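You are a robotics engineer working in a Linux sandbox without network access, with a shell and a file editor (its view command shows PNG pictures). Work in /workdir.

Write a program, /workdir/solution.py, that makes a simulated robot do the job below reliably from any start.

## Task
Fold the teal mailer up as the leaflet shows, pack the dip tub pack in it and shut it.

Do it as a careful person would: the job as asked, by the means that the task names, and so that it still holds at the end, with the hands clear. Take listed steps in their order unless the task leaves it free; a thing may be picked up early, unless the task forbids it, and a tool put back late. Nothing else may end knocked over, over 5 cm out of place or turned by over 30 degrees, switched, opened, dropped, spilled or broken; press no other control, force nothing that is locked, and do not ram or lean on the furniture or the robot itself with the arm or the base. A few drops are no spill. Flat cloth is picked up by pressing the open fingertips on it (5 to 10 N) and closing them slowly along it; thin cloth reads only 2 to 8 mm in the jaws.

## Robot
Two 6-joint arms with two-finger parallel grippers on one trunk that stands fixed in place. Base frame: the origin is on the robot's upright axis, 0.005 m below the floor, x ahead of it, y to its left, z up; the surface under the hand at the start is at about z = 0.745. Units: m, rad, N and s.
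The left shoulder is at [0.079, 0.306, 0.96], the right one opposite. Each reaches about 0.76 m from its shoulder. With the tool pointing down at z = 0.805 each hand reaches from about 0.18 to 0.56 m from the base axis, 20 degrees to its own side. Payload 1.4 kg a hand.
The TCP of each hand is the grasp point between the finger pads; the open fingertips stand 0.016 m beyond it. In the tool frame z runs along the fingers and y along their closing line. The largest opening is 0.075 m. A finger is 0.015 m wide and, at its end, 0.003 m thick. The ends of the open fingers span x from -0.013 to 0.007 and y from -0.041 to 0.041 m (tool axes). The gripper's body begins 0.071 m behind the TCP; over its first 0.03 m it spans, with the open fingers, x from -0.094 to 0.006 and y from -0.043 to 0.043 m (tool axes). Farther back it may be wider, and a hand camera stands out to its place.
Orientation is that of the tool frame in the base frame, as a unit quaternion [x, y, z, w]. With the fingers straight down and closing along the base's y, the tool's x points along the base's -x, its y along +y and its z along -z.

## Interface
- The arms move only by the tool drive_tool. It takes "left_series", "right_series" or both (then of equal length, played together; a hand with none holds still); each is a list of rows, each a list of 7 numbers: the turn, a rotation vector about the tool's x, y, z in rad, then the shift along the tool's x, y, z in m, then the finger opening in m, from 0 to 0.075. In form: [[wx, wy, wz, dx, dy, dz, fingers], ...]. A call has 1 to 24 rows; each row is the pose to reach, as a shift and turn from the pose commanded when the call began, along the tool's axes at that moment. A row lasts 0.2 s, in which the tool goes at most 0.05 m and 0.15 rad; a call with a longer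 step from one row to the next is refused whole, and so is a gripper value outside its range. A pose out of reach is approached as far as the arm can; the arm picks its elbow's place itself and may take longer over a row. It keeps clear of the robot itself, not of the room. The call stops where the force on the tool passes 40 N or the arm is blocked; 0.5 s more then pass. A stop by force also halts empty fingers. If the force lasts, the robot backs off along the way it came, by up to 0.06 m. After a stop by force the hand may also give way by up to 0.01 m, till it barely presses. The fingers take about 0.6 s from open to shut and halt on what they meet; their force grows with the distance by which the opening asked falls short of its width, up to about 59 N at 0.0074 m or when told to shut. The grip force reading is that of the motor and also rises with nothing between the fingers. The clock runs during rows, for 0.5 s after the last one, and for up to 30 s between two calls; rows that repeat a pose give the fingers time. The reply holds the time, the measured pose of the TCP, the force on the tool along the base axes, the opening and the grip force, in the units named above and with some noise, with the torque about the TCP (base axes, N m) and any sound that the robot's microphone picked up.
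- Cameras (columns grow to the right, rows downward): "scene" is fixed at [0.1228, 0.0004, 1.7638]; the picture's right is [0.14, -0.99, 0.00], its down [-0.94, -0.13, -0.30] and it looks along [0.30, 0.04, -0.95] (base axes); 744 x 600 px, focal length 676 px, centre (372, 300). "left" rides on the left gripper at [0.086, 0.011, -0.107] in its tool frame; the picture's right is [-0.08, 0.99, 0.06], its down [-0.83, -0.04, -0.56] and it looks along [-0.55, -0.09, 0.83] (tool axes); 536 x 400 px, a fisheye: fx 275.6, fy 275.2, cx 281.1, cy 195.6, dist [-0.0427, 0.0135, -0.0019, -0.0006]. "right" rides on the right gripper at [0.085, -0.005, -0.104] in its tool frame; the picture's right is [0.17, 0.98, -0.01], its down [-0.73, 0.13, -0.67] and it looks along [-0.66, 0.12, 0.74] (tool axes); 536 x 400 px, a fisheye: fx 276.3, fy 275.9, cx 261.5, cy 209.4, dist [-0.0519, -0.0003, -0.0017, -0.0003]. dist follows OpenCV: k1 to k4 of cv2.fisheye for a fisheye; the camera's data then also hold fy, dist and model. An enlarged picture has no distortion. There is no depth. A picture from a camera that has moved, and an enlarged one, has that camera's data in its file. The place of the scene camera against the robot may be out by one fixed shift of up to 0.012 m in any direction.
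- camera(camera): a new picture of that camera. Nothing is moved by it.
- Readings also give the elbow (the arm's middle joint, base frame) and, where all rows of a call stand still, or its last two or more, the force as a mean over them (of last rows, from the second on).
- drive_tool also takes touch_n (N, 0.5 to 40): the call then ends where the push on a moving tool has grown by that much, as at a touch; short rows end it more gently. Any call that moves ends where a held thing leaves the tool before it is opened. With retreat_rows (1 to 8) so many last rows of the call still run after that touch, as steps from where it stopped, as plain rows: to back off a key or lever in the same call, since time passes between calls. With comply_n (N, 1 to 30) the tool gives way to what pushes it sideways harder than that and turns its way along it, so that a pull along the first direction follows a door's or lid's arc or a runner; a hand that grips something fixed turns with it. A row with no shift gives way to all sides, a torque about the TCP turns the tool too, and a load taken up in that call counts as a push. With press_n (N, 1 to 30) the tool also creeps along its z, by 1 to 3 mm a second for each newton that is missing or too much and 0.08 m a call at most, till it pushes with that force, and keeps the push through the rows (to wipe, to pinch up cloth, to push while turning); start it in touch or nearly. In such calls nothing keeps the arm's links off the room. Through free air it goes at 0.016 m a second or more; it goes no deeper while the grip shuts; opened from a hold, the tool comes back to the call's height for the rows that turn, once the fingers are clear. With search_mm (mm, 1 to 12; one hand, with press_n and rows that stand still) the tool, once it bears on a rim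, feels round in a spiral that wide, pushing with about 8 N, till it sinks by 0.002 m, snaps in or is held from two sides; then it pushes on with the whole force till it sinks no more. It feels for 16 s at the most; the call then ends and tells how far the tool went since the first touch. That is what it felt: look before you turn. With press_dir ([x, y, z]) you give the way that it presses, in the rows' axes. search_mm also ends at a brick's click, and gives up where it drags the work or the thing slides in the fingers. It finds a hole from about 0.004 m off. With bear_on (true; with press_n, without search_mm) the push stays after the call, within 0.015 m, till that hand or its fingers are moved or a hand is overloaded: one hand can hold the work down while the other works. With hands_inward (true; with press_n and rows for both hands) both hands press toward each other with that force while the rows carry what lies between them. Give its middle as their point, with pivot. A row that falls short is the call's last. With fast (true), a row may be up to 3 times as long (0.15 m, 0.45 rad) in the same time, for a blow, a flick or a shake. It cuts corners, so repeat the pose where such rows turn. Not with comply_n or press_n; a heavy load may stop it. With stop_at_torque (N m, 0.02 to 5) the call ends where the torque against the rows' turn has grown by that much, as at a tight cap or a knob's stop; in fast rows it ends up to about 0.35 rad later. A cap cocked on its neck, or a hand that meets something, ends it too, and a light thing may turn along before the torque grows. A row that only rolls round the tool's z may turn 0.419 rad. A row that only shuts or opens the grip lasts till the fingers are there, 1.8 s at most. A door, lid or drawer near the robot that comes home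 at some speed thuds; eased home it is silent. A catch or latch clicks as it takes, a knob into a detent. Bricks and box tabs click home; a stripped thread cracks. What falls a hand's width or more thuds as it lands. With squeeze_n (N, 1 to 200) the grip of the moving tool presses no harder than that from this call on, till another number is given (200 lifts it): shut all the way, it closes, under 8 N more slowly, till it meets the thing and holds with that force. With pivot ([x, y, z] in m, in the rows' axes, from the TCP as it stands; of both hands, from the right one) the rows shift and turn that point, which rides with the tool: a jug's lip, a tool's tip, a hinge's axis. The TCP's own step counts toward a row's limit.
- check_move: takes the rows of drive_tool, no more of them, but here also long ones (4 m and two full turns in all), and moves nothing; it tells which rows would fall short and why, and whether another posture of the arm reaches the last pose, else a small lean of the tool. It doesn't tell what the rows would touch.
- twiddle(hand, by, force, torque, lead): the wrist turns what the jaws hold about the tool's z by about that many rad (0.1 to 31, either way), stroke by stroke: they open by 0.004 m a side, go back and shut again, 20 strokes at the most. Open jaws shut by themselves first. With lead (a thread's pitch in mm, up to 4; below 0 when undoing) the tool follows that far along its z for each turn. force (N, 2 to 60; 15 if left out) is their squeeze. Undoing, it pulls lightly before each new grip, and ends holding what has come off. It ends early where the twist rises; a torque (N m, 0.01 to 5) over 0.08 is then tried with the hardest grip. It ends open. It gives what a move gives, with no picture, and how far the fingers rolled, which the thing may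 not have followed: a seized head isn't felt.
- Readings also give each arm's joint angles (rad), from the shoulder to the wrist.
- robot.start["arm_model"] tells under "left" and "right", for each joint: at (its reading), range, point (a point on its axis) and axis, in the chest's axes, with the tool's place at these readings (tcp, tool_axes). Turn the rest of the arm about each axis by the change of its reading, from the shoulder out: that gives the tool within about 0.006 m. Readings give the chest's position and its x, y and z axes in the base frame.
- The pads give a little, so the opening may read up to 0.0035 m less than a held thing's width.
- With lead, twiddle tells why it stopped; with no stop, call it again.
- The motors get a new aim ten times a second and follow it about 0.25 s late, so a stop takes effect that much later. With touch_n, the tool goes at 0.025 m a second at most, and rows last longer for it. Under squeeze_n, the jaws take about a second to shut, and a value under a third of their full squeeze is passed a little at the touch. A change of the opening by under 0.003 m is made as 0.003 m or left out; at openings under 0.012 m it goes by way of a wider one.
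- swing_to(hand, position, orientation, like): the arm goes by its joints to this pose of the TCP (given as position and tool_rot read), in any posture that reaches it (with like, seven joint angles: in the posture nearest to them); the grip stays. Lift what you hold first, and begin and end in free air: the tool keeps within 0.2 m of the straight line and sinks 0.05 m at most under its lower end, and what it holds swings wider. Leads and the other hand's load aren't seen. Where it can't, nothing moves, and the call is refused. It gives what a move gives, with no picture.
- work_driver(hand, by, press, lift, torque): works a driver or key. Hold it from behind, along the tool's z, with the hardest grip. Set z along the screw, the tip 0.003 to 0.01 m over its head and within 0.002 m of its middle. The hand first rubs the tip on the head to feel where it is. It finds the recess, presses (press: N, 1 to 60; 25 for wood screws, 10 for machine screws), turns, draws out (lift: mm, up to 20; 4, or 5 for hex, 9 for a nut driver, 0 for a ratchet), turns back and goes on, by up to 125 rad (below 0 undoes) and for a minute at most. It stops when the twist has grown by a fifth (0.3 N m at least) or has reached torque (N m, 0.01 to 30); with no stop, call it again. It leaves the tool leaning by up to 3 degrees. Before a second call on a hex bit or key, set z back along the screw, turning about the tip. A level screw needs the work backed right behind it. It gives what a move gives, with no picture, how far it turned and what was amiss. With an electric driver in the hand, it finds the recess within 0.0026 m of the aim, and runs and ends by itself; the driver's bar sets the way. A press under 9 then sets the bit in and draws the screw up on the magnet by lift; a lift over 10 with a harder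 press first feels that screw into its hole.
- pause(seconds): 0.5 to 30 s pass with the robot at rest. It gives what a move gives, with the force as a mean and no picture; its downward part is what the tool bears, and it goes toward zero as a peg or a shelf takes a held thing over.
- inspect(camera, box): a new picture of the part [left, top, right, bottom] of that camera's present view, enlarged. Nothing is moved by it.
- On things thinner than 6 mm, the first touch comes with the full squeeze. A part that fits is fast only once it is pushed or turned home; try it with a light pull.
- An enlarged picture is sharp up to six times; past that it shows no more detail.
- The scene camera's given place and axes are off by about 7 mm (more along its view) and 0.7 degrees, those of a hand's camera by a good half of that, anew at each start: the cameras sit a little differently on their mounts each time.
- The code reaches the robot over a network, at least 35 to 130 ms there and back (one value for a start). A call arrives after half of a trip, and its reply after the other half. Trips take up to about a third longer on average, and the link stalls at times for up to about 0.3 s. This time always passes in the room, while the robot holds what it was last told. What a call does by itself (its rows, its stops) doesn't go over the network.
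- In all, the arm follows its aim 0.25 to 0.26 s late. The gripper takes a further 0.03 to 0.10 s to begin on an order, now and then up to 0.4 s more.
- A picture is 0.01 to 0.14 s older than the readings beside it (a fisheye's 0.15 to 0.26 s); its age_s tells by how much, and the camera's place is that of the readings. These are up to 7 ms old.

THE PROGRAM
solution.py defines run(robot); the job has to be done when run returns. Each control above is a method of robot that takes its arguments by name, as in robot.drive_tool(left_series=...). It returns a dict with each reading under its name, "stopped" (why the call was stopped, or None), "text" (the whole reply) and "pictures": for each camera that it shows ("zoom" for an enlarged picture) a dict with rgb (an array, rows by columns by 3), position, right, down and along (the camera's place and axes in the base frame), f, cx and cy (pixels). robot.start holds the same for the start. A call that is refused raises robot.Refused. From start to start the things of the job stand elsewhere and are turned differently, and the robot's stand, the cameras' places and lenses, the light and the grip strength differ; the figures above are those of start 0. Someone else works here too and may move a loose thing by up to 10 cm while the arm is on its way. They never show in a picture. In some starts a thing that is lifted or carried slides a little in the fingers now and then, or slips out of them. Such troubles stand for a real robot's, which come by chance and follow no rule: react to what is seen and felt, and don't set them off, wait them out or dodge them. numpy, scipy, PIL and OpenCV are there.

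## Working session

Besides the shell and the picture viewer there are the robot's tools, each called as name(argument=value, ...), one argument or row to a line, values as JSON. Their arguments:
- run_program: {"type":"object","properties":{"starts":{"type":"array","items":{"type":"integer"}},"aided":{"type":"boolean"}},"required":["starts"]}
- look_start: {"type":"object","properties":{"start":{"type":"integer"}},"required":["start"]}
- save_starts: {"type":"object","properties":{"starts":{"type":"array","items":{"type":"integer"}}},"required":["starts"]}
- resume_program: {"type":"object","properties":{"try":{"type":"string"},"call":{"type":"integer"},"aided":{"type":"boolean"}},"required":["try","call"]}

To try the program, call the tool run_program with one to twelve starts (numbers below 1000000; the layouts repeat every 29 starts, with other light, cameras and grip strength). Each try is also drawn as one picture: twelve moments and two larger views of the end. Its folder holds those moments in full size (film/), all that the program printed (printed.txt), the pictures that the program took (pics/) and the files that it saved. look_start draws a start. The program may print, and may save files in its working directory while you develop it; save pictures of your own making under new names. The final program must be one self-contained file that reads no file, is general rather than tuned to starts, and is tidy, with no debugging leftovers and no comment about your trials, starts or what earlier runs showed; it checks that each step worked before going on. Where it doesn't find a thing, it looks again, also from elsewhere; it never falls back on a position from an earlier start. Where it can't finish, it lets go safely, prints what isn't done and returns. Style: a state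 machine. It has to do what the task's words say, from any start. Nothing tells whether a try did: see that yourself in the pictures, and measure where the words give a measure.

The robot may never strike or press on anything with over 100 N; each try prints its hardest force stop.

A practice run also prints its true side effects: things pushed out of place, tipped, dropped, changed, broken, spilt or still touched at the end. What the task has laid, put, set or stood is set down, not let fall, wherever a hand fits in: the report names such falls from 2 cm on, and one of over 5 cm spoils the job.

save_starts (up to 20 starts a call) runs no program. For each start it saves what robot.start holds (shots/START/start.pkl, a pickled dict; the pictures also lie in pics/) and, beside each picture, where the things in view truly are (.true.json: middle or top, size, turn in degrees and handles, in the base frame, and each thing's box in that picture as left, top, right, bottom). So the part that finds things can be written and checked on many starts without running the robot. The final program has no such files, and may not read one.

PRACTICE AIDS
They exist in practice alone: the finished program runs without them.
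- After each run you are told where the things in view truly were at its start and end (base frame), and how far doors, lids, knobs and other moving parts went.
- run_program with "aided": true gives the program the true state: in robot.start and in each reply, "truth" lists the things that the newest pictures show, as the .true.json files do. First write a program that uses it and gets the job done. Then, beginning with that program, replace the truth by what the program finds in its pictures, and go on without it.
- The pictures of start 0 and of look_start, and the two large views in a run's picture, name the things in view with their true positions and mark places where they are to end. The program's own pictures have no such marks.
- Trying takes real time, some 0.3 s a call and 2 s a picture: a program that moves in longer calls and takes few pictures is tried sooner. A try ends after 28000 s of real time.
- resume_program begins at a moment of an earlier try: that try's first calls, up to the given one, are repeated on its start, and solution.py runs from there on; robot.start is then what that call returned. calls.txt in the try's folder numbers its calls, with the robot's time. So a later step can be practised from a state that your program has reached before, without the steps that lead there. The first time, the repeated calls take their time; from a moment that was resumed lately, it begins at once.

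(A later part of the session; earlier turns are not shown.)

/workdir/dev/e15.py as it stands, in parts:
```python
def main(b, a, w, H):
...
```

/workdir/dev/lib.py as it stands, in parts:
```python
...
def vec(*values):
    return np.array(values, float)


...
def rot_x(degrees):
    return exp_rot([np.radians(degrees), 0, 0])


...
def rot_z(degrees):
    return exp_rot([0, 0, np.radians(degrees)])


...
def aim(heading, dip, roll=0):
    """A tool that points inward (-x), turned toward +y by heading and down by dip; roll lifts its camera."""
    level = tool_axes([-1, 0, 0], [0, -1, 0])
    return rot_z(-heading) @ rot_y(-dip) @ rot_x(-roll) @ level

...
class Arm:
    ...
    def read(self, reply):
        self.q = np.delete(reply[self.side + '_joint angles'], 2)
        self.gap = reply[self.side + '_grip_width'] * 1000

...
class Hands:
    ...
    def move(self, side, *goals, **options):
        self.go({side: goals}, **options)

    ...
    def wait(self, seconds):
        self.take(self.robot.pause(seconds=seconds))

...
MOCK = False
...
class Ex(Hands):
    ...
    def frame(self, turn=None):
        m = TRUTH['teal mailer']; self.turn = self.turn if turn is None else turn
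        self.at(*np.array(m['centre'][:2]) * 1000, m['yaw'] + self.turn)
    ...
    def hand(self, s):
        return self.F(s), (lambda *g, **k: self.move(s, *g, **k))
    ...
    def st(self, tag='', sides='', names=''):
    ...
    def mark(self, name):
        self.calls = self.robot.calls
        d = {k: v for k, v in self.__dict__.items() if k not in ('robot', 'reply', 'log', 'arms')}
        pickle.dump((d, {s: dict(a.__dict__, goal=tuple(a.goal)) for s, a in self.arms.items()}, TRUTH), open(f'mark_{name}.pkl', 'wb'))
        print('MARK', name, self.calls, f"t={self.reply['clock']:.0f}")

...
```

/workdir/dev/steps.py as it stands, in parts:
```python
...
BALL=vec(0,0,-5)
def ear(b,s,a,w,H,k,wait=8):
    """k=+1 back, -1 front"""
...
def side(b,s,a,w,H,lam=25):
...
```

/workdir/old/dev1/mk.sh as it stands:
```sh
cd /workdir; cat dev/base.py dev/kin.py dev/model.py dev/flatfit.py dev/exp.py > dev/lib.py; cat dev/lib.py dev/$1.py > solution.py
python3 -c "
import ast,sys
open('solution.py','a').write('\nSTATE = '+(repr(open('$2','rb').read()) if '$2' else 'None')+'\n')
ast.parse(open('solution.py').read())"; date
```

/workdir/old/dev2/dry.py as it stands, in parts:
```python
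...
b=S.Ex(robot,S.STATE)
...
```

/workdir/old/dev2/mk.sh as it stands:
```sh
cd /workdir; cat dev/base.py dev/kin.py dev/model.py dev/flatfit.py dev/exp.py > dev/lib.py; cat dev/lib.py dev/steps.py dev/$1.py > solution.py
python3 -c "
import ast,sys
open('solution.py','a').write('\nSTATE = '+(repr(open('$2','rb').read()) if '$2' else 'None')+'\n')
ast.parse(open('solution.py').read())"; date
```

```bash
cd /workdir && cat dev/exp.py dev/steps.py dev/e13.py dev/e14.py dev/e15.py dev/mk.sh
```

```text
import inspect, traceback
MOCK = False
SHORT = {'front wall':'F','back wall':'B','lid':'lid','tuck flap':'flap','left outer wall':'Lo','left wall top':'Lt','left inner wall':'Li','left front ear':'Lfe','left back ear':'Lbe','left lid wing':'Lw',
 'right outer wall':'Ro','right wall top':'Rt','right inner wall':'Ri','right front ear':'Rfe','right back ear':'Rbe','right lid wing':'Rw'}
KNOWN = {0.192: ((192,102.5,53.8), {'left':[-13,-12,16,-7,-17,26],'right':[13,-8,14,-23,24,-31]}),
         0.207: ((207,115,58.3), {'left':[-10,13,-16,25,8,18],'right':[4,16,-21,29,22,-47]}),
         0.202: ((202,110,64.8), {'left':[-18,22,-21,32,2,14],'right':[5,23,-35,51,60,23]})}
TRUTH = {}
def fmt(v, n=0):
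    return ('[' + ' '.join(f'{x:.{n}f}' for x in v) + ']').replace('-0 ', '0 ').replace('-0]', '0]')
def where():
    return next((f'{f.function}: ' + f.code_context[0].strip()[:60] if f.code_context else f'{f.function}:{f.lineno}') for f in inspect.stack()[3:] if f.function not in ('go', 'move', '<lambda>', '<dictcomp>', 'plan'))
NOTED = set()
def note(arm, wanted, goal, q):
    d = np.degrees(log_rot(wanted.axes.T @ goal.axes))
    if MOCK and np.linalg.norm(d) > 8 and (arm.side, where()) not in NOTED:
        NOTED.add((arm.side, where())); print('  dev', arm.side[0], fmt(d), fmt(q, 1), where())
def heard(h, r):
    TRUTH.update({t['name'].replace('teal mailer ', ''): t for t in r.get('truth') or []})
    for k, v in r.items():
        if not k.startswith(('left', 'right', 'chest')) and k not in ('stopped', 'text', 'clock', 'truth', 'pictures', 'arm_model', 'taken'): print('  >>', k, v)

class Counted:
    def __init__(self, robot): self.r, self.calls, self.start = robot, 0, robot.start
    def __getattr__(self, name):
        if name != 'Refused': self.calls += 1
        return getattr(self.r, name)

class Ex(Hands):
    def __init__(self, robot, state):
        robot = Counted(robot); self.log = []
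        if state:
            d, arms, t = pickle.loads(state); self.__dict__.update(d); TRUTH.update(t); robot.calls = self.calls
        else:
            self.start = {k: robot.start[k] for k in ('arm_model', 'chest axes', 'chest position')}
            self.scene = {k: v for k, v in robot.start['pictures']['scene'].items() if k != 'rgb'}
        Hands.__init__(self, robot, self.start)
        if state:
            for s in SIDES: self.arms[s].__dict__.update(arms[s]); self.arms[s].goal = Goal(*self.arms[s].goal)
        else:
            m = TRUTH['teal mailer']; self.dims, offs = KNOWN[m['size'][0]]; self.z0 = m['centre'][2] * 1000; self.shown = {}; self.turn = 0
            for s, a in self.arms.items(): a.offset = np.array(offs[s]) / 1000; a.table = self.z0 - 1.5; a.restart(a.q)
            self.frame()
    def frame(self, turn=None):
        m = TRUTH['teal mailer']; self.turn = self.turn if turn is None else turn
        self.at(*np.array(m['centre'][:2]) * 1000, m['yaw'] + self.turn)
    def at(self, x, y, yaw):
        self.c, self.yaw = vec(x, y, self.z0), yaw
    def pretend(self, x, y, yaw):
        if MOCK: TRUTH['teal mailer'].update(centre=[x / 1000, y / 1000, self.z0 / 1000], yaw=yaw)
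    def F(self, s):
        return Frame(self.c, rot_z(self.yaw) @ np.diag([SIGN[s], 1, 1]))
    def hand(self, s):
        return self.F(s), (lambda *g, **k: self.move(s, *g, **k))
    def anchor(self, s):
        return self.F(s).local(self.settle(s))
    def ang(self, short):
        return next((t['now'] for n, t in TRUTH.items() if SHORT.get(n) == short), 0)
    def st(self, tag='', sides='', names=''):
        m = TRUTH['teal mailer']; out = f"{tag} "
        for s in SIDES:
            if s[0] not in sides[:1] and sides != 'lr': continue
            a = self.arms[s]; F = self.F(s); tip, R = a.pose(); p = tip + R @ a.goal.at
            out += f"{s[0]}{fmt(F.local(p))} e{fmt((p - a.goal.point) @ F.axes)} F{fmt(a.push() @ F.axes)} " + (f'g{a.gap:.1f} ' if a.gap > .3 else '')
        out += f"m{fmt(self.F('right').local(np.array(m['centre']) * 1000))}{m['yaw']:.0f}" + (f"/{m['tilt']} " if m['tilt'] else ' ')
        for n, t in sorted(TRUTH.items()):
            if 'now' in t and (abs(t['now'] - self.shown.get(n, 0)) > 1.9 or SHORT.get(n) in names.split()):
                self.shown[n] = t['now']; out += f"{SHORT.get(n, n)}={t['now']:.0f} "
        print(out)
    def pic(self, cam, box=None, tag=''):
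        r = self.robot.camera(camera=cam) if box is None else self.robot.inspect(camera=cam, box=[int(b) for b in box])
        pic = r['pictures'][cam if box is None else 'zoom']; heard(self, r)
        self.log.append(dict(tag=tag, cam=cam, pic=pic, truth=dict(TRUTH), q={s: (a.q, a.way, a.gap) for s, a in self.arms.items()}))
    def zoom(self, rad=200, at=(0, 0, 30)):
        scene = Camera(self.scene)
        uv = scene.project(self.F('right').world(at)); d = rad * scene.focal[0] / np.linalg.norm(self.c - scene.position)
        self.pic('scene', np.r_[np.maximum(uv - [d, d * .8], 0), np.minimum(uv + [d, d * .8], [744, 600])])
    def mark(self, name):
        self.calls = self.robot.calls
        d = {k: v for k, v in self.__dict__.items() if k not in ('robot', 'reply', 'log', 'arms')}
        pickle.dump((d, {s: dict(a.__dict__, goal=tuple(a.goal)) for s, a in self.arms.items()}, TRUTH), open(f'mark_{name}.pkl', 'wb'))
        print('MARK', name, self.calls, f"t={self.reply['clock']:.0f}")

def run(robot):
    b = Ex(robot, STATE)
    try:
        main(b, b.dims[0] / 2, b.dims[1] / 2, b.dims[2])
        if MOCK: print('dry ok')
    except Exception as e:
        tb = [f for f in traceback.extract_tb(e.__traceback__) if f.name not in ('go', 'move', 'plan', '<lambda>', '<dictcomp>') and 'solution' in f.filename]
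        print('ERR', repr(e)[:220], tb[-1].name, tb[-1].line[:90]); b.st('err', 'lr')
    if not MOCK: pickle.dump(b.log, open('log.pkl', 'wb'))

def drag(b, x, y, yaw, pts, far=False, f=3):
    b.frame(0); c0,y0=b.c,b.yaw; d=(yaw-y0+180)%360-180
    def G(s,t,z,press=0,pull=0):
        at=lambda t: c0+(vec(x,y,c0[2])-c0)*t+rot_z(y0+d*t)@[*pts[s],z]
        F=Frame(at(t),rot_z(-90+d*(t-.5))@np.diag([SIGN[s],1,1]))
        return F([0,0,0],aim(15,70),0,force=pull*unit(at(t+.01)-at(t))@F.axes-press*UP)
    b.go({s:[G(s,0,50)] for s in SIDES},by_joints=far)
    b.go({s:[G(s,0,8),G(s,0,3,1),G(s,0,3,f)] for s in SIDES})
    b.go({s:[G(s,t,3,f,f*.5) for t in (0,.25,.5,.75,1)] for s in SIDES},step=8); b.st('dragged','lr')
    b.go({s:[Goal(),G(s,1,50)] for s in SIDES}); b.pic('scene'); b.at(x,y,yaw); b.st('drag'); b.pretend(x,y,yaw)

def hold(b, s, u, v, R, f=10, h=50):
    P,go=b.hand(s)
    go(P(vec(u,v,10)-R[:,2]*h,R,0),P([u,v,10],R)); go(P([u,v,2],force=[0,0,-1]),step=3); b.anchor(s); go(P(force=[0,0,-f]))

def unhold(b, s, *to, h=40):
    P,go=b.hand(s); p=b.anchor(s); go(P(),P(p+[0,0,5]),P(p+[0,0,5]-b.arms[s].goal.axes[:,2]@P.axes*h),*to)

def arc(h, t, r, v=0, n=0):
    return vec(h,v,0)+rot_y(-t)@[r,0,n]

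def true_frame(b):
    c=lambda n: np.array(TRUTH[n]['centre'])*1000
    o=c('teal mailer'); v=unit(o-c('front wall')); u=unit(c('right front ear')-c('left front ear'))
    R=tool_axes(np.cross(u,v),u); return Frame(o,R)

def mirrored(F,s): return Frame(F.origin,F.axes@np.diag([SIGN[s],1,1]))

def lift_strip(b, s, a, w, H, h=26):
    end=a+2*H+5.4; P,go=b.hand(s)
    go(P([end+15,0,50],aim(0,86),0,firm=EXACT),P([end+6,0,5]))
    go(P([end+5,0,-2.5],force=[0,0,-1]),P([end-3,0,-2.5],force=[-1.5,0,-1]),step=3)
    b.anchor(s); go(P(force=[-3,0,-.5])); p=b.anchor(s); b.st('push',s)
    A=lambda z,f: P(p+[-z*z/150,0,z],force=[-f,0,0])
    go(*[A(z,3) for z in np.linspace(0,h,6)[1:]],step=3); b.wait(4); b.st('up',s)
    go(*[A(z,2.5) for z in np.linspace(h,5,5)[1:]],A(5,0),P(p+[10,0,5]),step=3); b.st('rel',s,'Ri Rt Ro')
    return p

def pinch_strip(b, s, a, w, H, p, lam=10):
    P,go=b.hand(s); g=16; R=lambda t: rot_y(-t)@aim(lam,0); low=vec(0,g/2*np.sign(-R(30)[2,1]),0); r0=p[0]-2-a
    go(P(p+[8,0,25],R(33),g,at=low),P(p+[5,0,6],R(33),at=low))
    go(P(p+[4,0,1],R(33),at=low,force=[0,0,-1]),P(p+[-14,0,1],R(33),at=low,force=[-1.5,0,-1]),step=3); b.st('scoop',s,'Ri Rt Ro')
    go(P(p+[-22,0,4],R(29),at=low,force=[-1,0,0]),P(p+[-28,0,12],R(24),at=low,force=[-.5,0,0]),step=4); b.st('in',s)
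    go(*[P(p+[-29,0,14],gap=0)]*4); b.st('pinch',s)
    P=b.F('right'); return P.local(b.arms[s].pose()[0]), P.axes.T@b.arms[s].pose()[1]

BALL=vec(0,0,-5)
def ear(b,s,a,w,H,k,wait=8):
    """k=+1 back, -1 front"""
    P,go=b.hand(s)
    heads={1:([0,60,140],[-5,0,45]),-1:([0,90,140],[50,25,15])}[k]
    def E(t,z=30,f=0,r=None):
        d=rot_z(-k*t); r=r or np.interp(t,[30,150],[28,38])
        return P(vec(a-3,k*w,z)+d@[r,k*6.5,0],aim(np.interp(t,*heads),45),0,at=BALL,force=d@[.5*f,-k*f,0])
    nm=s[0].upper()+('be' if k>0 else 'fe'); t0=-40 if k>0 else -15
    go(E(t0/2,H+25,r=70),E(t0/2,r=70),E(t0,r=34)); b.st('pre',s)
    go(*[E(t,f=1) for t in (0,30,60,90)],step=8); b.st('90',s,nm)
    go(*[E(t,f=1.5) for t in (115,135,150)],step=8); b.st('150',s,nm); b.insist(s,3); b.st('ins',s,nm); b.wait(wait)
    go(*[E(t) for t in (125,100,70)],E(60,H+25,r=70),step=15); b.st('rest','',nm)

def side(b,s,a,w,H,lam=25):
    P,go=b.hand(s); o=OTHER[s]; end=a+2*H+5.4; keep=b.arms[o].goal; S=s[0].upper(); nm=f'{S}o {S}t {S}i'
    go(P([end+30,-20,60],aim(15,35),0),P([end+15,-20,6]))
    b.move(o,keep._replace(point=keep.point+[0,0,35],force=vec(0,0,0)),step=10); b.st('lifted')
    go(P([end-14,-20,5]),step=8); b.move(o,keep,step=10); b.st('under',s,nm)
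    U=lambda t,r,el: P(arc(a,t,r,np.interp(t,[10,70],[-20,0]),-4),aim(15,el))
    go(U(12,2*H-10,35),U(30,2*H-12,35),U(50,2*H-14,35),U(70,H+36,42),step=8); b.st('70',s,nm)
    def W(phi,g,el,f=0,r=30):
        R=rot_x(lam)@aim(0,el); d=rot_y(-phi)
        return P(vec(a-3*min(1,phi/90),0,H)+d@[3,0,r],R,g,at=vec(0,g/2*np.sign(-R[0,1]),0),force=d@[-f,0,0],firm=IN_PLANE)
    go(W(-20,15,50),W(0,30,55,1),step=8); b.st('0',s,nm)
    go(W(30,40,60,2),W(60,40,65,2),step=6); b.st('60',s,nm)
    go(W(90,40,68,2.5),step=6); b.st('90',s,nm); b.zoom(120,(SIGN[s]*a,0,40))
    go(W(112,36,75,2.5),W(135,29,80,2.5),step=4); b.st('135',s,nm); b.pic(s)
    go(W(155,20,85),W(170,14,88),step=4); b.st('170',s,nm)
    go(P(vec(a-3.3,0,H-30),gap=0),P(),P(),P()); b.st('shut',s,nm); print(b.reply['text'][-200:] if not MOCK else '')
    go(P(gap=30),P(),P(),P(vec(a-3.3,0,H+30))); b.st('open',s,nm); b.zoom(120,(SIGN[s]*a,0,40))
def main(b, a, w, H):
    end=a+2*H+5.4; far=3*w+2*H-9
    b.go({'left':[b.F('left')([60,0,70],aim(20,62),0)],'right':[b.F('right')([end+15,0,70],aim(0,86),0)]},by_joints=True)
    hold(b,'left',30,0,aim(20,62),8)
    p=lift_strip(b,'right',a,w,H); tip,R=pinch_strip(b,'right',a,w,H,p)
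    unhold(b,'left',b.F('left')([300,0,200])); b.mark('pinch')
    def blank(c,yaw,tau,rho):
        R=rot_z(yaw)@rot_x(-tau)@rot_y(-rho); return Frame(c+rot_z(yaw)@[-60,far,0]-R@[-60,far,0],R)
    G=lambda *x: blank(*x)(tip-[-3,0,10],rot_y(16)@R,firm=EXACT)
    c1=vec(b.c[0]+15,55,b.c[2])
    b.move('right',G(b.c,b.yaw,8,14),G((b.c+c1)/2,-102,30,12),G(c1,-112,55,10),step=12); b.pic('scene'); b.st('tilted','r')
    T=blank(c1,-112,55,10) if MOCK else true_frame(b); M=blank(c1,-112,55,10)
    print('off',fmt(M.local(T.world([0,-w-H,0]))+[0,w+H,0]),fmt(np.degrees(log_rot(M.axes.T@T.axes))))
    P=mirrored(T,'left'); go=lambda *g,**k: b.move('left',*g,**k); RL=aim(80,0,180); z=RL[:,2]
    deep=vec(15,-w-H+82,0)
    go(P(deep-z*130+[200,0,40],RL,50),by_joints=True); go(P(deep-z*110,RL,50,firm=EXACT)); b.pic('left')
    go(P(deep),step=12); b.st('forked','l'); go(P(gap=0),P(),P(),P()); b.st('both','l')
    arm=b.arms['right']; b.move('right',Goal(gap=50),Goal(),Goal(arm.goal.point-arm.goal.axes[:,2]*70,arm.goal.axes)); b.st('handed','l'); b.mark('handed')
    b.at(b.c[0]+15,110,-112); P=b.F('left')
    def Q(t,f=0,psi=None,gap=None,at=None,up=0):
        return P([0,w,0]+rot_x(-t)@(deep-[0,w,0])+[0,far-w,0]+rot_x(-up)@[0,w-far,0],rot_x(-(psi or t))@RL,gap,force=[0,0,-f],at=at,firm=EXACT)
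    go(Q(55,up=50),step=12); b.st('moved','l')
    go(Q(55,1,up=35),Q(57,1,up=20),step=12); b.st('half','l'); go(Q(60,2,up=8),Q(62,4),step=8); b.st('62','l')
    go(*[Q(t,4) for t in (75,90,100)],step=8); b.st('100','l'); b.mark('t100'); b.zoom(250)
    low=lambda g: vec(0,g/2*np.sign(-RL[2,1]),0)
    go(Q(100,2,at=low(0)),*[Q(100,1.5,gap=g,at=low(g)) for g in range(5,76,5)],step=8); b.st('open','l')
    go(*[Q(t,2,100,at=low(75)) for t in (110,120)],step=8); b.st('120','l')
    go(*[Q(t,2,100,at=low(75)) for t in (130,142)],step=8); b.st('140','l'); b.zoom(250); b.wait(8)
    go(*[Q(t,1,min(t,100),at=low(75)) for t in (130,115,100,85,75)],step=8); b.st('rest','l'); b.mark('back')
def main(b, a, w, H):
    P,go=b.hand('left'); RL=aim(70,0,180); T=true_frame(b)
    o=T.world([0,w,0]); b.at(*(o-rot_z(b.yaw)@[0,w,0])[:2],b.yaw); P,go=b.hand('left')
    def Q(psi,th,f=0,gap=None,up=0):
        return b.F('left')(vec(60,w,up)+rot_x(-th)@[0,-2*w,0]+rot_x(-psi)@[0,-15,0],rot_x(-psi)@RL,gap,force=[0,0,-f],firm=EXACT)
    go(Q(87,87,gap=60)); go(Q(87,87,gap=0),P(),P(),P()); b.st('regrip','l')
    go(Q(75,75,up=20)); b.at(400,0,-90); go(Q(60,60,up=20),Q(55,55),step=15); b.st('placed','l')
    go(Q(58,40,1),Q(65,22,2),Q(75,5,2),Q(80,0,3),step=8); b.st('down','l')
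    go(Q(95,0,3),Q(110,0,3),step=8); b.st('110','l'); b.wait(5)
    go(Q(90,0,3)); b.frame(); b.pic('scene'); b.st('front','l'); b.pretend(400,0,-90); b.frame(); b.mark('front')
    P,go=b.hand('right'); go(P([a+100,0,130],aim(0,50),0),by_joints=True)
    ear(b,'right',a,w,H,1); ear(b,'right',a,w,H,-1); b.frame(); b.mark('rears'); side(b,'right',a,w,H); b.mark('rside')
def main(b, a, w, H):
    P,go=b.hand('left'); RL=aim(80,0,180); T=true_frame(b)
    o=T.world([0,w,0]); b.at(*(o-rot_z(b.yaw)@[0,w,0])[:2],b.yaw); P,go=b.hand('left')
    low=vec(0,37.5*np.sign(-RL[2,1]),0)
    S=lambda t,f=0,n=-2: P(vec(15,w,0)+rot_x(-t)@[0,-2*w-12,n],rot_x(-np.interp(t,[90,150],[85,75]))@RL,75,at=low,force=[0,0,-f])
    go(P(b.anchor('left')+[0,0,40],at=low),S(75)); b.st('up','l','B')
    go(S(100),S(120,1),S(140,2),step=8); b.st('140','l')
    for t,f in ((150,3),(160,4),(170,6)):
        go(S(t,f),step=8); b.st(f'{t}','l','B')
    b.wait(8); b.st('held','l','B')
    go(*[S(t) for t in (150,130,110,90,70)],step=12); b.st('rest','l','B'); b.mark('back')
cd /workdir; cat dev/base.py dev/arm.py dev/cam.py dev/exp.py > dev/lib.py; cat dev/lib.py dev/steps.py dev/$1.py > solution.py
python3 -c "
import ast,sys
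open('solution.py','a').write('\nSTATE = '+(repr(open('$2','rb').read()) if '$2' else 'None')+'\n')
ast.parse(open('solution.py').read())"; date +%H:%M; python3 dev/dry.py ${3:-1}
```

```bash
cd /workdir && cat dev/model.py dev/dry.py dev/mont.py; ls runs/041_start1 runs/041_start1/* | head -60; cat runs/041_start1/printed.txt; cat runs/043_start1/printed.txt
```

```text
CARD = 0.003
RIM = 0.0066

def panels(L, W, H):
    """name -> (parent, hinge point, hinge axis, outline), in the flat blank's axes (u right, v to the lid)."""
    a, b = L / 2, W / 2
    ear, lid, wing, flap = b - 0.0045, W - 0.003, H - 0.0097, H - 0.006
    e, l, t, top = a - 0.003, a - 0.0107, a - 0.0157, b + H
    r = 0.42 * flap
    arc = [(t - r + r * np.cos(x), top + lid + flap - r + r * np.sin(x)) for x in np.radians([0, 22.5, 45, 67.5, 90])]
    notch = [(0.011 * np.cos(x), -top + 0.011 * np.sin(x)) for x in np.radians([180, 135, 90, 45, 0])]
    P = {'floor': (None, None, None, [(-a, -b), (a, -b), (a, b), (-a, b)]),
         'front': ('floor', (0, -b), (-1, 0), [(-e, -top), *notch, (e, -top), (e, -b), (-e, -b)]),
         'back': ('floor', (0, b), (1, 0), [(-e, b), (e, b), (e, top), (-e, top)]),
         'lid': ('back', (0, top), (1, 0), [(-l, top), (l, top), (l, top + lid), (-l, top + lid)]),
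         'flap': ('lid', (0, top + lid), (1, 0), [(-t, top + lid), (t, top + lid), *arc, *[(-x, y) for x, y in arc[::-1]]])}
    for side, s in (('left', -1), ('right', 1)):
        def add(name, parent, at, outline, flip=1):
            pts = [(s * x, flip * y) for x, y in outline]
            P[side + ' ' + name] = (parent, (s * at, 0), (0, -s), pts if s * flip > 0 else pts[::-1])
        shape = [(e, b + 0.003), (e + ear - 0.004, b + 0.003), (e + ear, b + 0.007), (e + ear, b + 0.705 * H), (e + ear / 2, top - 0.0035), (e, top - 0.0015)]
        add('front ear', 'front', e, shape, -1)
        add('back ear', 'back', e, shape)
        add('outer', 'floor', a, [(a, -b - 0.0013), (a + H, -b - 0.0013), (a + H, b + 0.0013), (a, b + 0.0013)])
        i, end = a + H + RIM, a + 2 * H + RIM - 0.0012
        add('rim', side + ' outer', a + H, [(a + H, -b + 0.0027), (i, -b + 0.003), (i, b - 0.003), (a + H, b - 0.0027)])
        add('inner', side + ' rim', i, [(i, -b + 0.003), (end, -b + 0.0058), (end, b - 0.0058), (i, b - 0.003)])
        add('wing', 'lid', l, [(l, top + 0.0025), (l + 0.15 * wing, top + 0.0035), (l + 0.45 * wing, top + 0.11 * lid), (l + 0.7 * wing, top + 0.23 * lid),
                               (l + wing, top + 0.445 * lid), (l + wing, top + lid - 0.0245), (l, top + lid - 0.007)])
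    return P

def panel_frames(P, angles):
    F = {}
    for name, (parent, at, axis, _) in P.items():
        if parent is None:
            F[name] = (np.eye(3), np.zeros(3))
            continue
        R0, t0 = F[parent]
        at = np.array([*at, 0.0])
        ang = np.radians(angles.get(name, 0.0))
        K = skew([*axis, 0.0])
        R = R0 @ (np.eye(3) + np.sin(ang) * K + (1 - np.cos(ang)) * K @ K)
        F[name] = (R, R0 @ at + t0 - R @ at)
    return F

def tealness(rgb):
    x = rgb.astype(np.float32)
    gb = (x[..., 1] + x[..., 2]) / 2
    return (gb - x[..., 0]) / (gb + 12)
"""python3 dev/dry.py start: kinematic dry run of solution.py"""
import sys,json,glob,pickle,os,numpy as np
sys.path.insert(0,'/workdir'); import solution as S
S.MOCK=True
n=int(sys.argv[1]); start=pickle.load(open(f'/workdir/shots/{n}/start.pkl','rb'))
start['truth']=json.load(open(glob.glob(f'/workdir/shots/{n}/pics/*scene*.true.json')[0]))['things'] if not S.STATE else None
class Fake: pass
robot=Fake(); robot.start=start
def go(self,goals,step=30,by_joints=False):
    for s,p in goals.items():
        a=self.arms[s]; rows,a.goal=a.plan(p,step,by_joints)
        j=np.abs(np.diff([a.q]+[r[0] for r in rows],axis=0)).max()
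        if j>.4: print('  JUMP',s,round(j,2),S.traceback.extract_stack()[-4].line[:70])
        a.q=rows[-1][0]; a.gap=a.goal.gap
def park(self,s):
    a=self.arms[s]; a.q=a.solve(S.Goal(S.vec(200,-500*S.SIGN[s],980),S.tool_axes(-S.UP,[-.6,S.SIGN[s],0]),at=-S.TIP,firm=S.EXACT),S.vec(0,.3,1.6,1,1.57,0))[0]; a.restart(a.q)
S.Ex.go=go; S.Ex.park=park
for f in ('pic','zoom','mark','st','wait','insist'): setattr(S.Ex,f,lambda *a,**k:None)
S.run(robot)
import sys
from PIL import Image, ImageDraw
def mont(out, files, cols=2, scale=1.0):
    ims=[Image.open(f).convert('RGB') for f in files]
    w=int(max(i.width for i in ims)*scale); h=int(max(i.height for i in ims)*scale)
    rows=(len(ims)+cols-1)//cols
    W=Image.new('RGB',(w*cols,h*rows))
    for j,(im,f) in enumerate(zip(ims,files)):
        im=im.resize((int(im.width*scale),int(im.height*scale)),Image.LANCZOS)
        ImageDraw.Draw(im).text((4,4),f.split('/')[-1],fill=(255,255,0))
        W.paste(im,(w*(j%cols),h*(j//cols)))
    W.save(out,quality=90)
if __name__=='__main__':
    mont(sys.argv[1],sys.argv[4:],int(sys.argv[2]),float(sys.argv[3]))
runs/041_start1/calls.txt
runs/041_start1/film.png
runs/041_start1/log.pkl
runs/041_start1/mark_back.pkl
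runs/041_start1/mark_handed.pkl
runs/041_start1/mark_pinch.pkl
runs/041_start1/mark_t100.pkl
runs/041_start1/printed.txt
runs/041_start1/solution.py

runs/041_start1:
calls.txt
film
film.png
log.pkl
mark_back.pkl
mark_handed.pkl
mark_pinch.pkl
mark_t100.pkl
pics
printed.txt
solution.py

runs/041_start1/film:
00_0s.png
01_6s.png
02_19s.png
03_27s.png
04_33s.png
05_46s.png
06_46s.png
07_58s.png
08_65s.png
09_70s.png
10_88s.png
11_92s.png

runs/041_start1/pics:
000_left.json
000_left.png
000_right.json
000_right.png
000_scene.json
000_scene.png
040_scene.json
040_scene.png
046_left.json
046_left.png
064_zoom.json
064_zoom.png
072_zoom.json
072_zoom.png
push r[209 -1 -2] e[0 0 0] F[-3 0 0] m[0 0 0]-93 
up r[205 -1 24] e[0 0 0] F[-3 0 0] m[0 0 0]-93 Ri=6 Ro=7 Rt=7 
rel r[221 -1 2] e[2 0 -1] F[0 0 1] m[0 0 0]-93 Ri=1 Ro=1 Rt=1 
scoop r[196 -2 0] e[1 -1 1] F[-4 0 -3] g16.9 m[0 0 0]-93 Ri=2 Ro=4 Rt=2 
in r[185 -2 7] e[3 -1 -3] F[-4 0 0] g17.0 m[-1 1 0]-93 Ro=6 
pinch r[180 0 16] e[0 1 4] F[-2 0 -1] g2.1 m[-1 1 0]-92 Ri=11 Ro=4 Rt=10 
MARK pinch 30 t=41
tilted r[238 97 230] e[1 0 -4] F[-2 2 0] g2.1 m[57 115 204]-99/55 Ri=2 Ro=1 Rt=2 
off [3 1 -16] [1 -5 1]
forked l[-38 101 224] e[0 -3 3] F[-1 2 -2] g50.9 m[58 117 206]-100/56 B=2 
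both l[-39 103 224] e[-1 -1 4] F[0 1 -1] g2.1 m[58 114 203]-100/55 F=-3 Ri=-0 Ro=5 
handed l[-39 103 224] e[-1 -1 3] F[0 1 -1] g2.1 m[59 115 202]-100/55 lid=2 Ro=1 
MARK handed 44 t=62
moved l[13 83 216] e[-2 2 1] F[0 0 0] g2.1 m[2 98 194]-113/55 
half l[14 29 139] e[-1 6 8] F[0 0 -3] g2.2 m[-1 46 117]-112/54 B=22 lid=13 
62 l[14 17 67] e[-1 1 2] F[0 0 -5] g2.2 m[-1 32 45]-112/61 B=60 lid=1 
100 l[13 76 79] e[-2 12 6] F[0 -1 -5] g2.2 m[1 76 51]-112/96 B=96 
MARK t100 52 t=72
  >> 2.44 times; it has an f, cx and cy of its own 
open l[15 66 74] e[0 2 1] F[0 0 -2] g75.0 m[0 96 47]-112/119 B=117 F=3 
120 l[15 87 61] e[0 -1 -3] F[0 0 1] g75.0 m[0 104 43]-112/129 B=125 lid=4 
140 l[15 108 43] e[0 -2 -3] F[0 0 0] g75.0 m[1 110 38]-112/140 B=134 
  >> 2.44 times; it has an f, cx and cy of its own 
rest l[17 26 69] e[2 -6 -3] F[0 0 0] g75.0 m[-3 68 52]-112/88 B=87 lid=1 
MARK back 63 t=92
regrip l[59 44 119] e[-1 -1 1] F[0 0 0] g2.1 m[-6 54 51]-112/82 B=82 
placed l[59 -17 99] e[-1 -1 2] F[0 1 -1] g2.1 m[-4 22 42]-91/54 B=69 F=1 
down l[58 -47 17] e[-2 7 3] F[0 -1 -3] g2.2 m[-3 8 0]-90 F=77 
110 l[58 -37 18] e[-2 9 4] F[0 -1 -2] g2.1 m[-3 9 0]-90 F=107 
front l[53 -52 19] e[1 1 4] F[0 0 -4] g2.1 m[0 0 0]-91 F=89 
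MARK front 79 t=112
pre r[113 76 28] e[-2 -2 -2] F[1 0 1] m[0 1 0]-91 
90 r[98 6 29] e[-2 -12 -1] F[-1 2 -1] m[-1 3 0]-89 B=73 Rbe=68 
150 r[58 32 36] e[-5 5 6] F[1 0 1] m[-1 4 0]-89 Rbe=35 
ins r[64 26 29] e[0 -1 -1] F[1 0 1] m[-1 4 0]-89 Rbe=35 
rest m[-1 4 0]-89 Rbe=26 
pre r[123 -67 29] e[-1 0 -1] F[2 -1 1] m[-1 4 0]-89 
90 r[101 -14 30] e[2 5 0] F[0 -1 1] m[-2 9 0]-89 Rfe=82 
150 r[61 -25 30] e[-2 1 0] F[0 -2 1] m[-1 8 0]-89 Rfe=160 
ins r[65 -28 29] e[1 -1 -1] F[0 -1 0] m[-1 7 0]-89 Rfe=165 
rest m[-1 6 0]-89 Rfe=98 
MARK rears 107 t=160
lifted m[2 -7 16]-90/18 F=71 
under r[196 -21 3] e[1 -1 -2] F[-1 0 0] m[0 -10 0]-90 F=90 Ri=3 Ro=7 Rt=4 
70 r[134 -2 80] e[3 -2 -3] F[-1 0 0] m[0 -8 0]-89 B=55 Rbe=70 Ri=8 Ro=60 Rt=9 
0 r[97 -2 84] e[-2 -2 0] F[-1 0 -1] g30.2 m[0 -8 0]-89 Rbe=87 Ri=6 Ro=86 Rt=7 
60 r[71 -2 71] e[1 -2 -1] F[-2 0 -3] g40.4 m[0 -8 0]-89 Rbe=96 Ri=12 Ro=91 Rt=48 
90 r[66 -1 59] e[3 -1 3] F[-2 2 -7] g40.4 m[0 -8 0]-89 Rfe=104 Ri=43 Ro=91 Rt=50 
  >> 5.10 times; it has an f, cx and cy of its own 
135 r[68 4 46] e[-1 4 11] F[0 3 -10] g28.7 m[0 -8 0]-89 Rbe=90 Rfe=98 Ri=97 Ro=89 Rt=30 
170 r[78 6 42] e[-7 6 18] F[-1 3 -9] g22.0 m[0 -8 0]-89 B=58 Ri=111 Ro=89 Rt=26 
shut r[85 6 42] e[-8 6 18] F[-1 4 -10] g21.3 m[0 -8 0]-89 Ri=113 Ro=90 Rt=26 
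 [0.189, -0.216, 1.1869]
right joints allow a turn about the tool's z of: [1.396, -0.698]
chest position: [-0.0003, 0.0002, 0.96]
chest axes: [[1.0, 0.0, 0.0003], [0.0, 1.0, 0.0], [-0.0003, 0.0, 1.0]]
open r[91 2 87] e[-2 2 4] F[0 1 -2] g30.7 m[0 -9 0]-90 B=60 Rbe=62 Ri=61 Ro=48 Rt=26 
  >> 5.10 times; it has an f, cx and cy of its own 
MARK rside 134 t=186
```

View /workdir/start0/pics/000_scene.png

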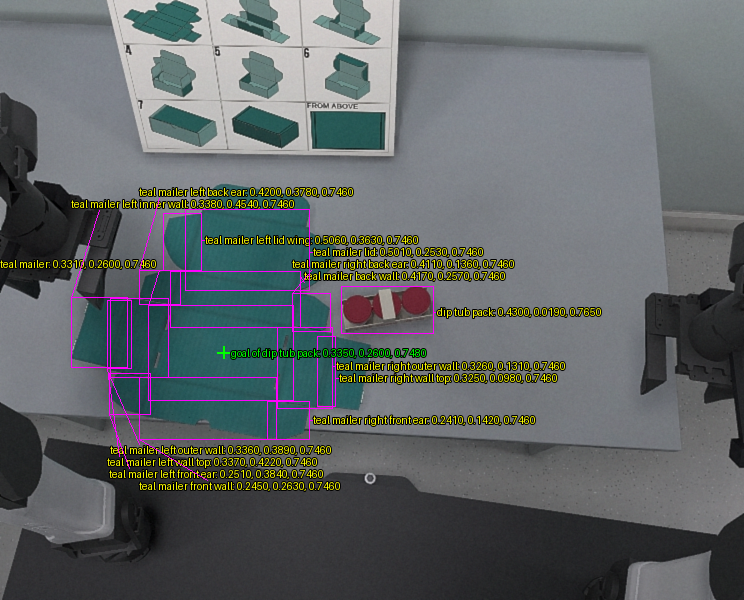

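```bash
cd /workdir && python3 - <<'E'
import re
s=open('dev/steps.py').read()
i=s.index('def ear('); j=s.index('def side(')
new='''def ear(b,s,a,w,H,k,wait=8):
    """k=+1 back, -1 front"""
    P,go=b.hand(s)
    heads={1:([0,60,140],[-5,0,45]),-1:([0,90,140],[50,25,15])}[k]
    def E(t,z=20,f=0,r=None):
        d=rot_z(-k*t); r=r or np.interp(t,[30,90,150],[28,24,32])
        return P(vec(a-3,k*w,z)+d@[r,k*6.5,0],aim(np.interp(t,*heads),45),0,at=BALL,force=d@[0,-k*f,0])
    nm=s[0].upper()+('be B' if k>0 else 'fe'); t0=-40 if k>0 else -15
    go(E(t0/2,H+25,r=70),E(t0/2,r=70),E(t0,r=34)); b.st('pre',s)
    go(*[E(t,f=.5) for t in (0,30,60,90)],step=8); b.st('90',s,nm)
    go(*[E(t,f=1.2) for t in (115,135,155)],step=8); b.st('150',s,nm); b.wait(wait)
    go(*[E(t) for t in (125,100,70)],E(60,H+25,r=70),step=15); b.st('rest','',nm)

def erect(b,s,a,w,H):
    P,go=b.hand(s); E=lambda t,u: P(vec(u,w,0)+rot_x(t)@[0,H+1.15*w,-6.5],aim(-5,35),0,at=BALL)
    go(E(90,a+H+15),E(50,a+H+15),E(50,a+10)); go(E(70,a+10),E(96,a+10),step=10); b.st('erect',s,'B lid'); b.wait(2)
    go(E(80,a+10),E(80,a+H+15),step=10); b.st('erected','','B lid')

'''
open('dev/steps.py','w').write(s[:i]+new+s[j:])
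open('dev/e16.py','w').write('''def main(b, a, w, H):
    P,go=b.hand('right'); go(P([a+100,0,130],aim(0,50),0),by_joints=True)
    ear(b,'right',a,w,H,-1); b.frame(); ear(b,'right',a,w,H,1); b.frame(); erect(b,'right',a,w,H); b.frame(); b.mark('rears'); side(b,'right',a,w,H); b.mark('rside')
''')
s=open('dev/steps.py').read()
s=s.replace("b.move(o,keep,step=10); b.st('under',s,nm)","b.move(o,keep,step=10); b.st('under',s,nm+' B'); b.frame()")
s=s.replace("; print(b.reply['text'][-200:] if not MOCK else '')","")
s=s.replace("b.st('0',s,nm)","b.st('0',s,nm); b.mark(s[0]+'up')")
open('dev/steps.py','w').write(s)
E
sh dev/mk.sh e16 runs/043_start1/mark_front.pkl
```

```text
08:29
dry ok
```

resume_program(
  try="043_start1",
  call=79,
  aided=true,
)

```text
start 1: the program ran to its end; ended at 192 s after 54 calls; force stops 0; side effects: tub mailer front is still touched; picture: runs/045_start1/film.png
truly, at the start (base frame, m): teal mailer middle [0.304, 0.076, 0.737], turned -93.0 degrees; dip tub pack middle [0.604, -0.197, 0.756], turned 151.0 degrees; teal mailer inside top [0.308, 0.076, 0.738], turned -93.0 degrees; teal mailer left outer wall middle [0.311, 0.199, 0.737], turned to -0.0 degrees (shut 90.0, open 0.0); teal mailer left front ear middle [0.234, 0.195, 0.737], turned to -0.0 degrees (shut 90.0, open 0.0); teal mailer left wall top middle [0.313, 0.229, 0.737], turned to 0.0 degrees (shut 90.0, open 0.0); teal mailer left back ear middle [0.387, 0.187, 0.737], turned to 0.0 degrees (shut 90.0, open 0.0); teal mailer left inner wall middle [0.314, 0.259, 0.737], turned to 0.0 degrees (shut 90.0, open 0.0); teal mailer front wall middle [0.227, 0.08, 0.737], turned to -0.0 degrees (shut 90.0, open 0.0); teal mailer back wall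 middle [0.382, 0.072, 0.737], turned to -0.0 degrees (shut 90.0, open 0.0); teal mailer left lid wing middle [0.465, 0.171, 0.737], turned to 0.0 degrees (shut 90.0, open 0.0); teal mailer lid middle [0.459, 0.068, 0.737], turned to -0.0 degrees (shut 90.0, open 0.0); teal mailer right outer wall middle [0.298, -0.047, 0.737], turned to -0.0 degrees (shut 90.0, open 0.0); teal mailer right front ear middle [0.221, -0.035, 0.737], turned to -0.0 degrees (shut 90.0, open 0.0); teal mailer right back ear middle [0.375, -0.043, 0.737], turned to 0.0 degrees (shut 90.0, open 0.0); teal mailer right wall top middle [0.296, -0.077, 0.737], turned to 0.0 degrees (shut 90.0, open 0.0)
truly, at the end (base frame, m): teal mailer middle [0.399, 0.011, 0.737], turned -90.0 degrees; dip tub pack middle [0.603, -0.19, 0.756], turned 150.0 degrees; teal mailer inside top [0.403, 0.011, 0.738], turned -90.0 degrees; teal mailer left front ear middle [0.348, 0.126, 0.763], turned to 0.0 degrees (shut 90.0, open 0.0); teal mailer front wall middle [0.348, 0.011, 0.764], turned to 89.6 degrees (shut 90.0, open 0.0); teal mailer right lid wing middle [0.478, -0.093, 0.837], turned to 1.5 degrees (shut 90.0, open 0.0); teal mailer right back ear middle [0.437, -0.082, 0.768], turned to 87.6 degrees (shut 90.0, open 0.0); teal mailer left outer wall middle [0.399, 0.134, 0.737], turned to 0.8 degrees (shut 90.0, open 0.0); teal mailer right front ear middle [0.363, -0.099, 0.763], turned to 38.8 degrees (shut 90.0, open 0.0); teal mailer right outer wall middle [0.4, -0.112, 0.737], turned to 0.1 degrees (shut 90.0, open 0.0); teal mailer left wall top middle [0.399, 0.165, 0.738], turned to 0.4 degrees (shut 90.0, open 0.0); teal mailer lid middle [0.478, 0.011, 0.837], turned to 1.0 degrees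 (shut 90.0, open 0.0); teal mailer right wall top middle [0.4, -0.142, 0.739], turned to 23.9 degrees (shut 90.0, open 0.0); teal mailer left back ear middle [0.457, 0.126, 0.762], turned to 0.1 degrees (shut 90.0, open 0.0); teal mailer back wall middle [0.458, 0.011, 0.763], turned to 74.0 degrees (shut 90.0, open 0.0); teal mailer right inner wall middle [0.4, -0.17, 0.75], turned to -0.8 degrees (shut 90.0, open 0.0)
truly, parts that move: teal mailer left outer wall turns from 90 (shut) to 0 (open) degrees: -0 at the start, -0 to 0.9 on the way, 0.8 at the end; teal mailer left front ear turns from 90 (shut) to 0 (open) degrees: -0 at the start, -0 to -0 on the way, 0 at the end; teal mailer left wall top turns from 90 (shut) to 0 (open) degrees: 0 at the start, 0 to 0.4 on the way, 0.4 at the end; teal mailer left back ear turns from 90 (shut) to 0 (open) degrees: 0 at the start, 0 to 0.1 on the way, 0.1 at the end; teal mailer left inner wall turns from 90 (shut) to 0 (open) degrees: 0 at the start, 0 to 0.2 on the way, 0.2 at the end; teal mailer front wall turns from 90 (shut) to 0 (open) degrees: -0 at the start, -0.7 to 106.1 on the way, 89.6 at the end; teal mailer back wall turns from 90 (shut) to 0 (open) degrees: -0 at the start, -0 to 92.7 on the way, 74 at the end; teal mailer left lid wing turns from 90 (shut) to 0 (open) degrees: 0 at the start, 0 to 0.8 on the way, 0.8 at the end
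pre r[122 -65 20] e[-2 1 0] F[2 -1 3] m[5 2 0]-90 
90 r[106 -32 12] e[6 -4 -8] F[-1 0 2] m[4 11 0]-89 Rfe=62 
150 r[87 -36 6] e[20 -4 -14] F[-10 0 -4] m[-10 13 0]-88 F=87 Rfe=69 
rest m[-9 12 0]-88 Rfe=39 
pre r[110 75 18] e[-5 -3 -2] F[2 0 1] m[0 -1 0]-88 
90 r[102 23 18] e[2 -4 -2] F[-1 1 0] m[4 -5 0]-90 B=77 Rbe=91 
150 r[66 33 21] e[0 1 1] F[-1 1 0] m[3 -4 0]-89 B=69 Rbe=159 
rest m[3 -4 0]-89 B=69 Rbe=95 
erect r[107 49 113] e[1 3 0] F[0 -1 -1] m[1 -1 0]-90 B=93 lid=3 Rw=2 
erected m[1 -1 0]-90 B=78 lid=1 
MARK rears 106 t=167
lifted m[4 -6 16]-90/16 B=75 F=73 
under r[196 -22 3] e[1 -2 -2] F[0 0 1] m[0 -9 0]-89 B=74 F=90 Ri=7 Ro=4 Rt=8 
70 r[130 7 83] e[-1 0 0] F[0 0 -1] m[0 1 0]-89 Ri=-1 Ro=0 Rt=24 
0 r[94 5 84] e[-5 -2 0] F[1 0 1] g29.7 m[1 1 0]-89 Ri=-1 Ro=0 Rt=24 
MARK rup 118 t=181
60 r[69 2 67] e[-1 -6 -4] F[1 0 1] g39.7 m[1 1 0]-89 Ri=-1 Ro=0 Rt=24 
90 r[69 1 47] e[6 -7 -10] F[1 -1 1] g39.7 m[1 1 0]-89 Ri=-1 Ro=0 Rt=24 
  >> 5.10 times; it has an f, cx and cy of its own 
135 r[85 -1 24] e[15 -9 -11] F[0 0 0] g28.7 m[1 1 0]-90 Ri=-1 Ro=0 Rt=24 
170 r[85 7 24] e[0 0 -1] F[0 0 1] g13.8 m[1 1 0]-90 Ri=-1 Ro=0 Rt=24 
shut r[94 7 24] e[1 0 0] F[0 1 -2] g2.1 m[1 0 0]-90 Rbe=88 Ri=-1 Ro=0 Rt=24 
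open r[91 12 88] e[-2 4 5] F[0 0 -1] g29.6 m[1 0 0]-90 Ri=-1 Ro=0 Rt=24 
  >> 5.10 times; it has an f, cx and cy of its own 
MARK rside 133 t=192
```

```bash
cd /workdir && python3 - <<'E'
s=open('dev/steps.py').read()
s=s.replace("""    def E(t,z=20,f=0,r=None):
        d=rot_z(-k*t); r=r or np.interp(t,[30,90,150],[28,24,32])""","""    def E(t,z={1:20,-1:32}[k],f=0,r=None):
        d=rot_z(-k*t); r=r or np.interp(t,[30,90,150],{1:[28,24,32],-1:[28,33,38]}[k])""")
open('dev/steps.py','w').write(s)
E
sh dev/mk.sh e16 runs/043_start1/mark_front.pkl
```

```text
08:34
dry ok
```

resume_program(
  try="043_start1",
  call=79,
  aided=true,
)

```text
start 1: the program ran to its end; ended at 194 s after 54 calls; force stops 0; side effects: tub mailer front is still touched; picture: runs/046_start1/film.png
truly, at the start (base frame, m): teal mailer middle [0.304, 0.076, 0.737], turned -93.0 degrees; dip tub pack middle [0.604, -0.197, 0.756], turned 151.0 degrees; teal mailer inside top [0.308, 0.076, 0.738], turned -93.0 degrees; teal mailer left outer wall middle [0.311, 0.199, 0.737], turned to -0.0 degrees (shut 90.0, open 0.0); teal mailer left front ear middle [0.234, 0.195, 0.737], turned to -0.0 degrees (shut 90.0, open 0.0); teal mailer left wall top middle [0.313, 0.229, 0.737], turned to 0.0 degrees (shut 90.0, open 0.0); teal mailer left back ear middle [0.387, 0.187, 0.737], turned to 0.0 degrees (shut 90.0, open 0.0); teal mailer left inner wall middle [0.314, 0.259, 0.737], turned to 0.0 degrees (shut 90.0, open 0.0); teal mailer front wall middle [0.227, 0.08, 0.737], turned to -0.0 degrees (shut 90.0, open 0.0); teal mailer back wall middle [0.382, 0.072, 0.737], turned to -0.0 degrees (shut 90.0, open 0.0); teal mailer left lid wing middle [0.465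, 0.171, 0.737], turned to 0.0 degrees (shut 90.0, open 0.0); teal mailer lid middle [0.459, 0.068, 0.737], turned to -0.0 degrees (shut 90.0, open 0.0); teal mailer right outer wall middle [0.298, -0.047, 0.737], turned to -0.0 degrees (shut 90.0, open 0.0); teal mailer right front ear middle [0.221, -0.035, 0.737], turned to -0.0 degrees (shut 90.0, open 0.0); teal mailer right back ear middle [0.375, -0.043, 0.737], turned to 0.0 degrees (shut 90.0, open 0.0); teal mailer right wall top middle [0.296, -0.077, 0.737], turned to 0.0 degrees (shut 90.0, open 0.0)
truly, at the end (base frame, m): teal mailer middle [0.401, 0.006, 0.737], turned -90.0 degrees; dip tub pack middle [0.603, -0.192, 0.756], turned 149.0 degrees; teal mailer inside top [0.405, 0.006, 0.738], turned -90.0 degrees; teal mailer right inner wall middle [0.401, -0.103, 0.8], turned to 63.3 degrees (shut 90.0, open 0.0); teal mailer left front ear middle [0.349, 0.121, 0.763], turned to 0.0 degrees (shut 90.0, open 0.0); teal mailer front wall middle [0.35, 0.006, 0.764], turned to 89.3 degrees (shut 90.0, open 0.0); teal mailer right wall top middle [0.401, -0.125, 0.782], turned to 32.3 degrees (shut 90.0, open 0.0); teal mailer right lid wing middle [0.476, -0.098, 0.838], turned to 1.5 degrees (shut 90.0, open 0.0); teal mailer right back ear middle [0.437, -0.088, 0.767], turned to 87.2 degrees (shut 90.0, open 0.0); teal mailer right front ear middle [0.372, -0.087, 0.763], turned to 90.7 degrees (shut 90.0, open 0.0); teal mailer right outer wall middle [0.401, -0.107, 0.758], turned to 50.9 degrees (shut 90.0, open 0.0); teal mailer left outer wall middle [0.401, 0.129, 0.737], turned to 0.4 degrees (shut 90.0, open 0.0); teal mailer left wall top middle [0.401, 0.159, 0.737], turned to 0.4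 degrees (shut 90.0, open 0.0); teal mailer lid middle [0.476, 0.006, 0.838], turned to 1.0 degrees (shut 90.0, open 0.0); teal mailer left back ear middle [0.458, 0.121, 0.762], turned to 0.1 degrees (shut 90.0, open 0.0); teal mailer back wall middle [0.459, 0.006, 0.763], turned to 75.9 degrees (shut 90.0, open 0.0)
truly, parts that move: teal mailer left outer wall turns from 90 (shut) to 0 (open) degrees: -0 at the start, -0 to 0.4 on the way, 0.4 at the end; teal mailer left front ear turns from 90 (shut) to 0 (open) degrees: -0 at the start, -0 to -0 on the way, 0 at the end; teal mailer left wall top turns from 90 (shut) to 0 (open) degrees: 0 at the start, 0 to 0.4 on the way, 0.4 at the end; teal mailer left back ear turns from 90 (shut) to 0 (open) degrees: 0 at the start, 0 to 0.1 on the way, 0.1 at the end; teal mailer left inner wall turns from 90 (shut) to 0 (open) degrees: 0 at the start, 0 to 0.2 on the way, 0.2 at the end; teal mailer front wall turns from 90 (shut) to 0 (open) degrees: -0 at the start, -0 to 89.6 on the way, 89.3 at the end; teal mailer back wall turns from 90 (shut) to 0 (open) degrees: -0 at the start, -0 to 92.7 on the way, 75.9 at the end; teal mailer left lid wing turns from 90 (shut) to 0 (open) degrees: 0 at the start, 0 to 0.8 on the way, 0.8 at the end
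pre r[122 -65 31] e[-2 1 -1] F[2 -1 2] m[5 2 0]-90 
90 r[106 -26 23] e[7 -7 -9] F[-2 0 1] m[4 10 0]-89 Rfe=73 
150 r[64 -24 34] e[3 6 2] F[-3 -2 -2] m[3 10 0]-89 Rfe=163 
rest m[4 9 0]-89 Rfe=97 
pre r[110 75 18] e[-5 -3 -2] F[2 0 1] m[0 0 0]-89 
90 r[101 22 17] e[1 -5 -3] F[-1 1 0] m[2 -5 0]-91 B=77 Rbe=88 
150 r[67 33 22] e[0 1 2] F[-1 1 -1] m[1 -4 0]-90 B=68 Rbe=158 
rest m[1 -4 0]-90 B=68 Rbe=94 
erect r[107 50 113] e[1 4 0] F[0 -1 0] m[0 0 0]-90 B=93 lid=3 Rw=3 
erected m[0 0 0]-90 B=78 lid=3 
MARK rears 106 t=168
lifted m[-2 -3 16]-90/17 B=74 F=72 
under r[196 -21 4] e[1 -1 -1] F[0 0 0] m[-4 -5 0]-90 B=74 F=89 Ri=3 Ro=6 Rt=4 
70 r[136 4 81] e[2 -1 -2] F[-1 0 0] m[0 0 0]-90 Ri=6 Ro=60 Rt=7 
0 r[101 3 84] e[-2 -2 0] F[-1 0 -1] g29.5 m[0 0 0]-90 Ri=4 Ro=85 Rt=5 
MARK rup 118 t=182
60 r[74 2 71] e[0 -3 0] F[-2 1 -3] g40.3 m[0 0 0]-90 Ri=12 Ro=91 Rt=45 
90 r[69 3 58] e[2 -2 1] F[-1 1 -5] g40.3 m[0 0 0]-90 Rbe=100 Ri=28 Ro=91 Rt=65 
  >> 5.10 times; it has an f, cx and cy of its own 
135 r[70 8 40] e[-4 3 6] F[1 1 -5] g30.8 m[0 0 0]-90 lid=1 Rbe=95 Ri=78 Ro=90 Rt=55 
170 r[81 8 36] e[-8 3 11] F[0 2 -6] g16.2 m[0 0 0]-90 Rbe=89 Rfe=93 Ri=112 Ro=89 Rt=47 
shut r[91 10 36] e[-6 5 12] F[-1 2 -6] g11.8 m[0 0 0]-90 Ri=120 Ro=90 Rt=48 
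open r[95 8 86] e[-2 3 3] F[0 0 -1] g29.9 m[0 0 0]-90 Rbe=87 Ri=63 Ro=51 Rt=32 
  >> 5.10 times; it has an f, cx and cy of its own 
MARK rside 133 t=194
```

```bash
cd /workdir && ls runs/046_start1/pics/*.png && python3 dev/mont.py view/a.jpg 3 0.75 $(ls runs/046_start1/pics/1*.png)
```

```text
runs/046_start1/pics/099_scene.png
runs/046_start1/pics/150_zoom.png
runs/046_start1/pics/153_right.png
runs/046_start1/pics/161_zoom.png
```

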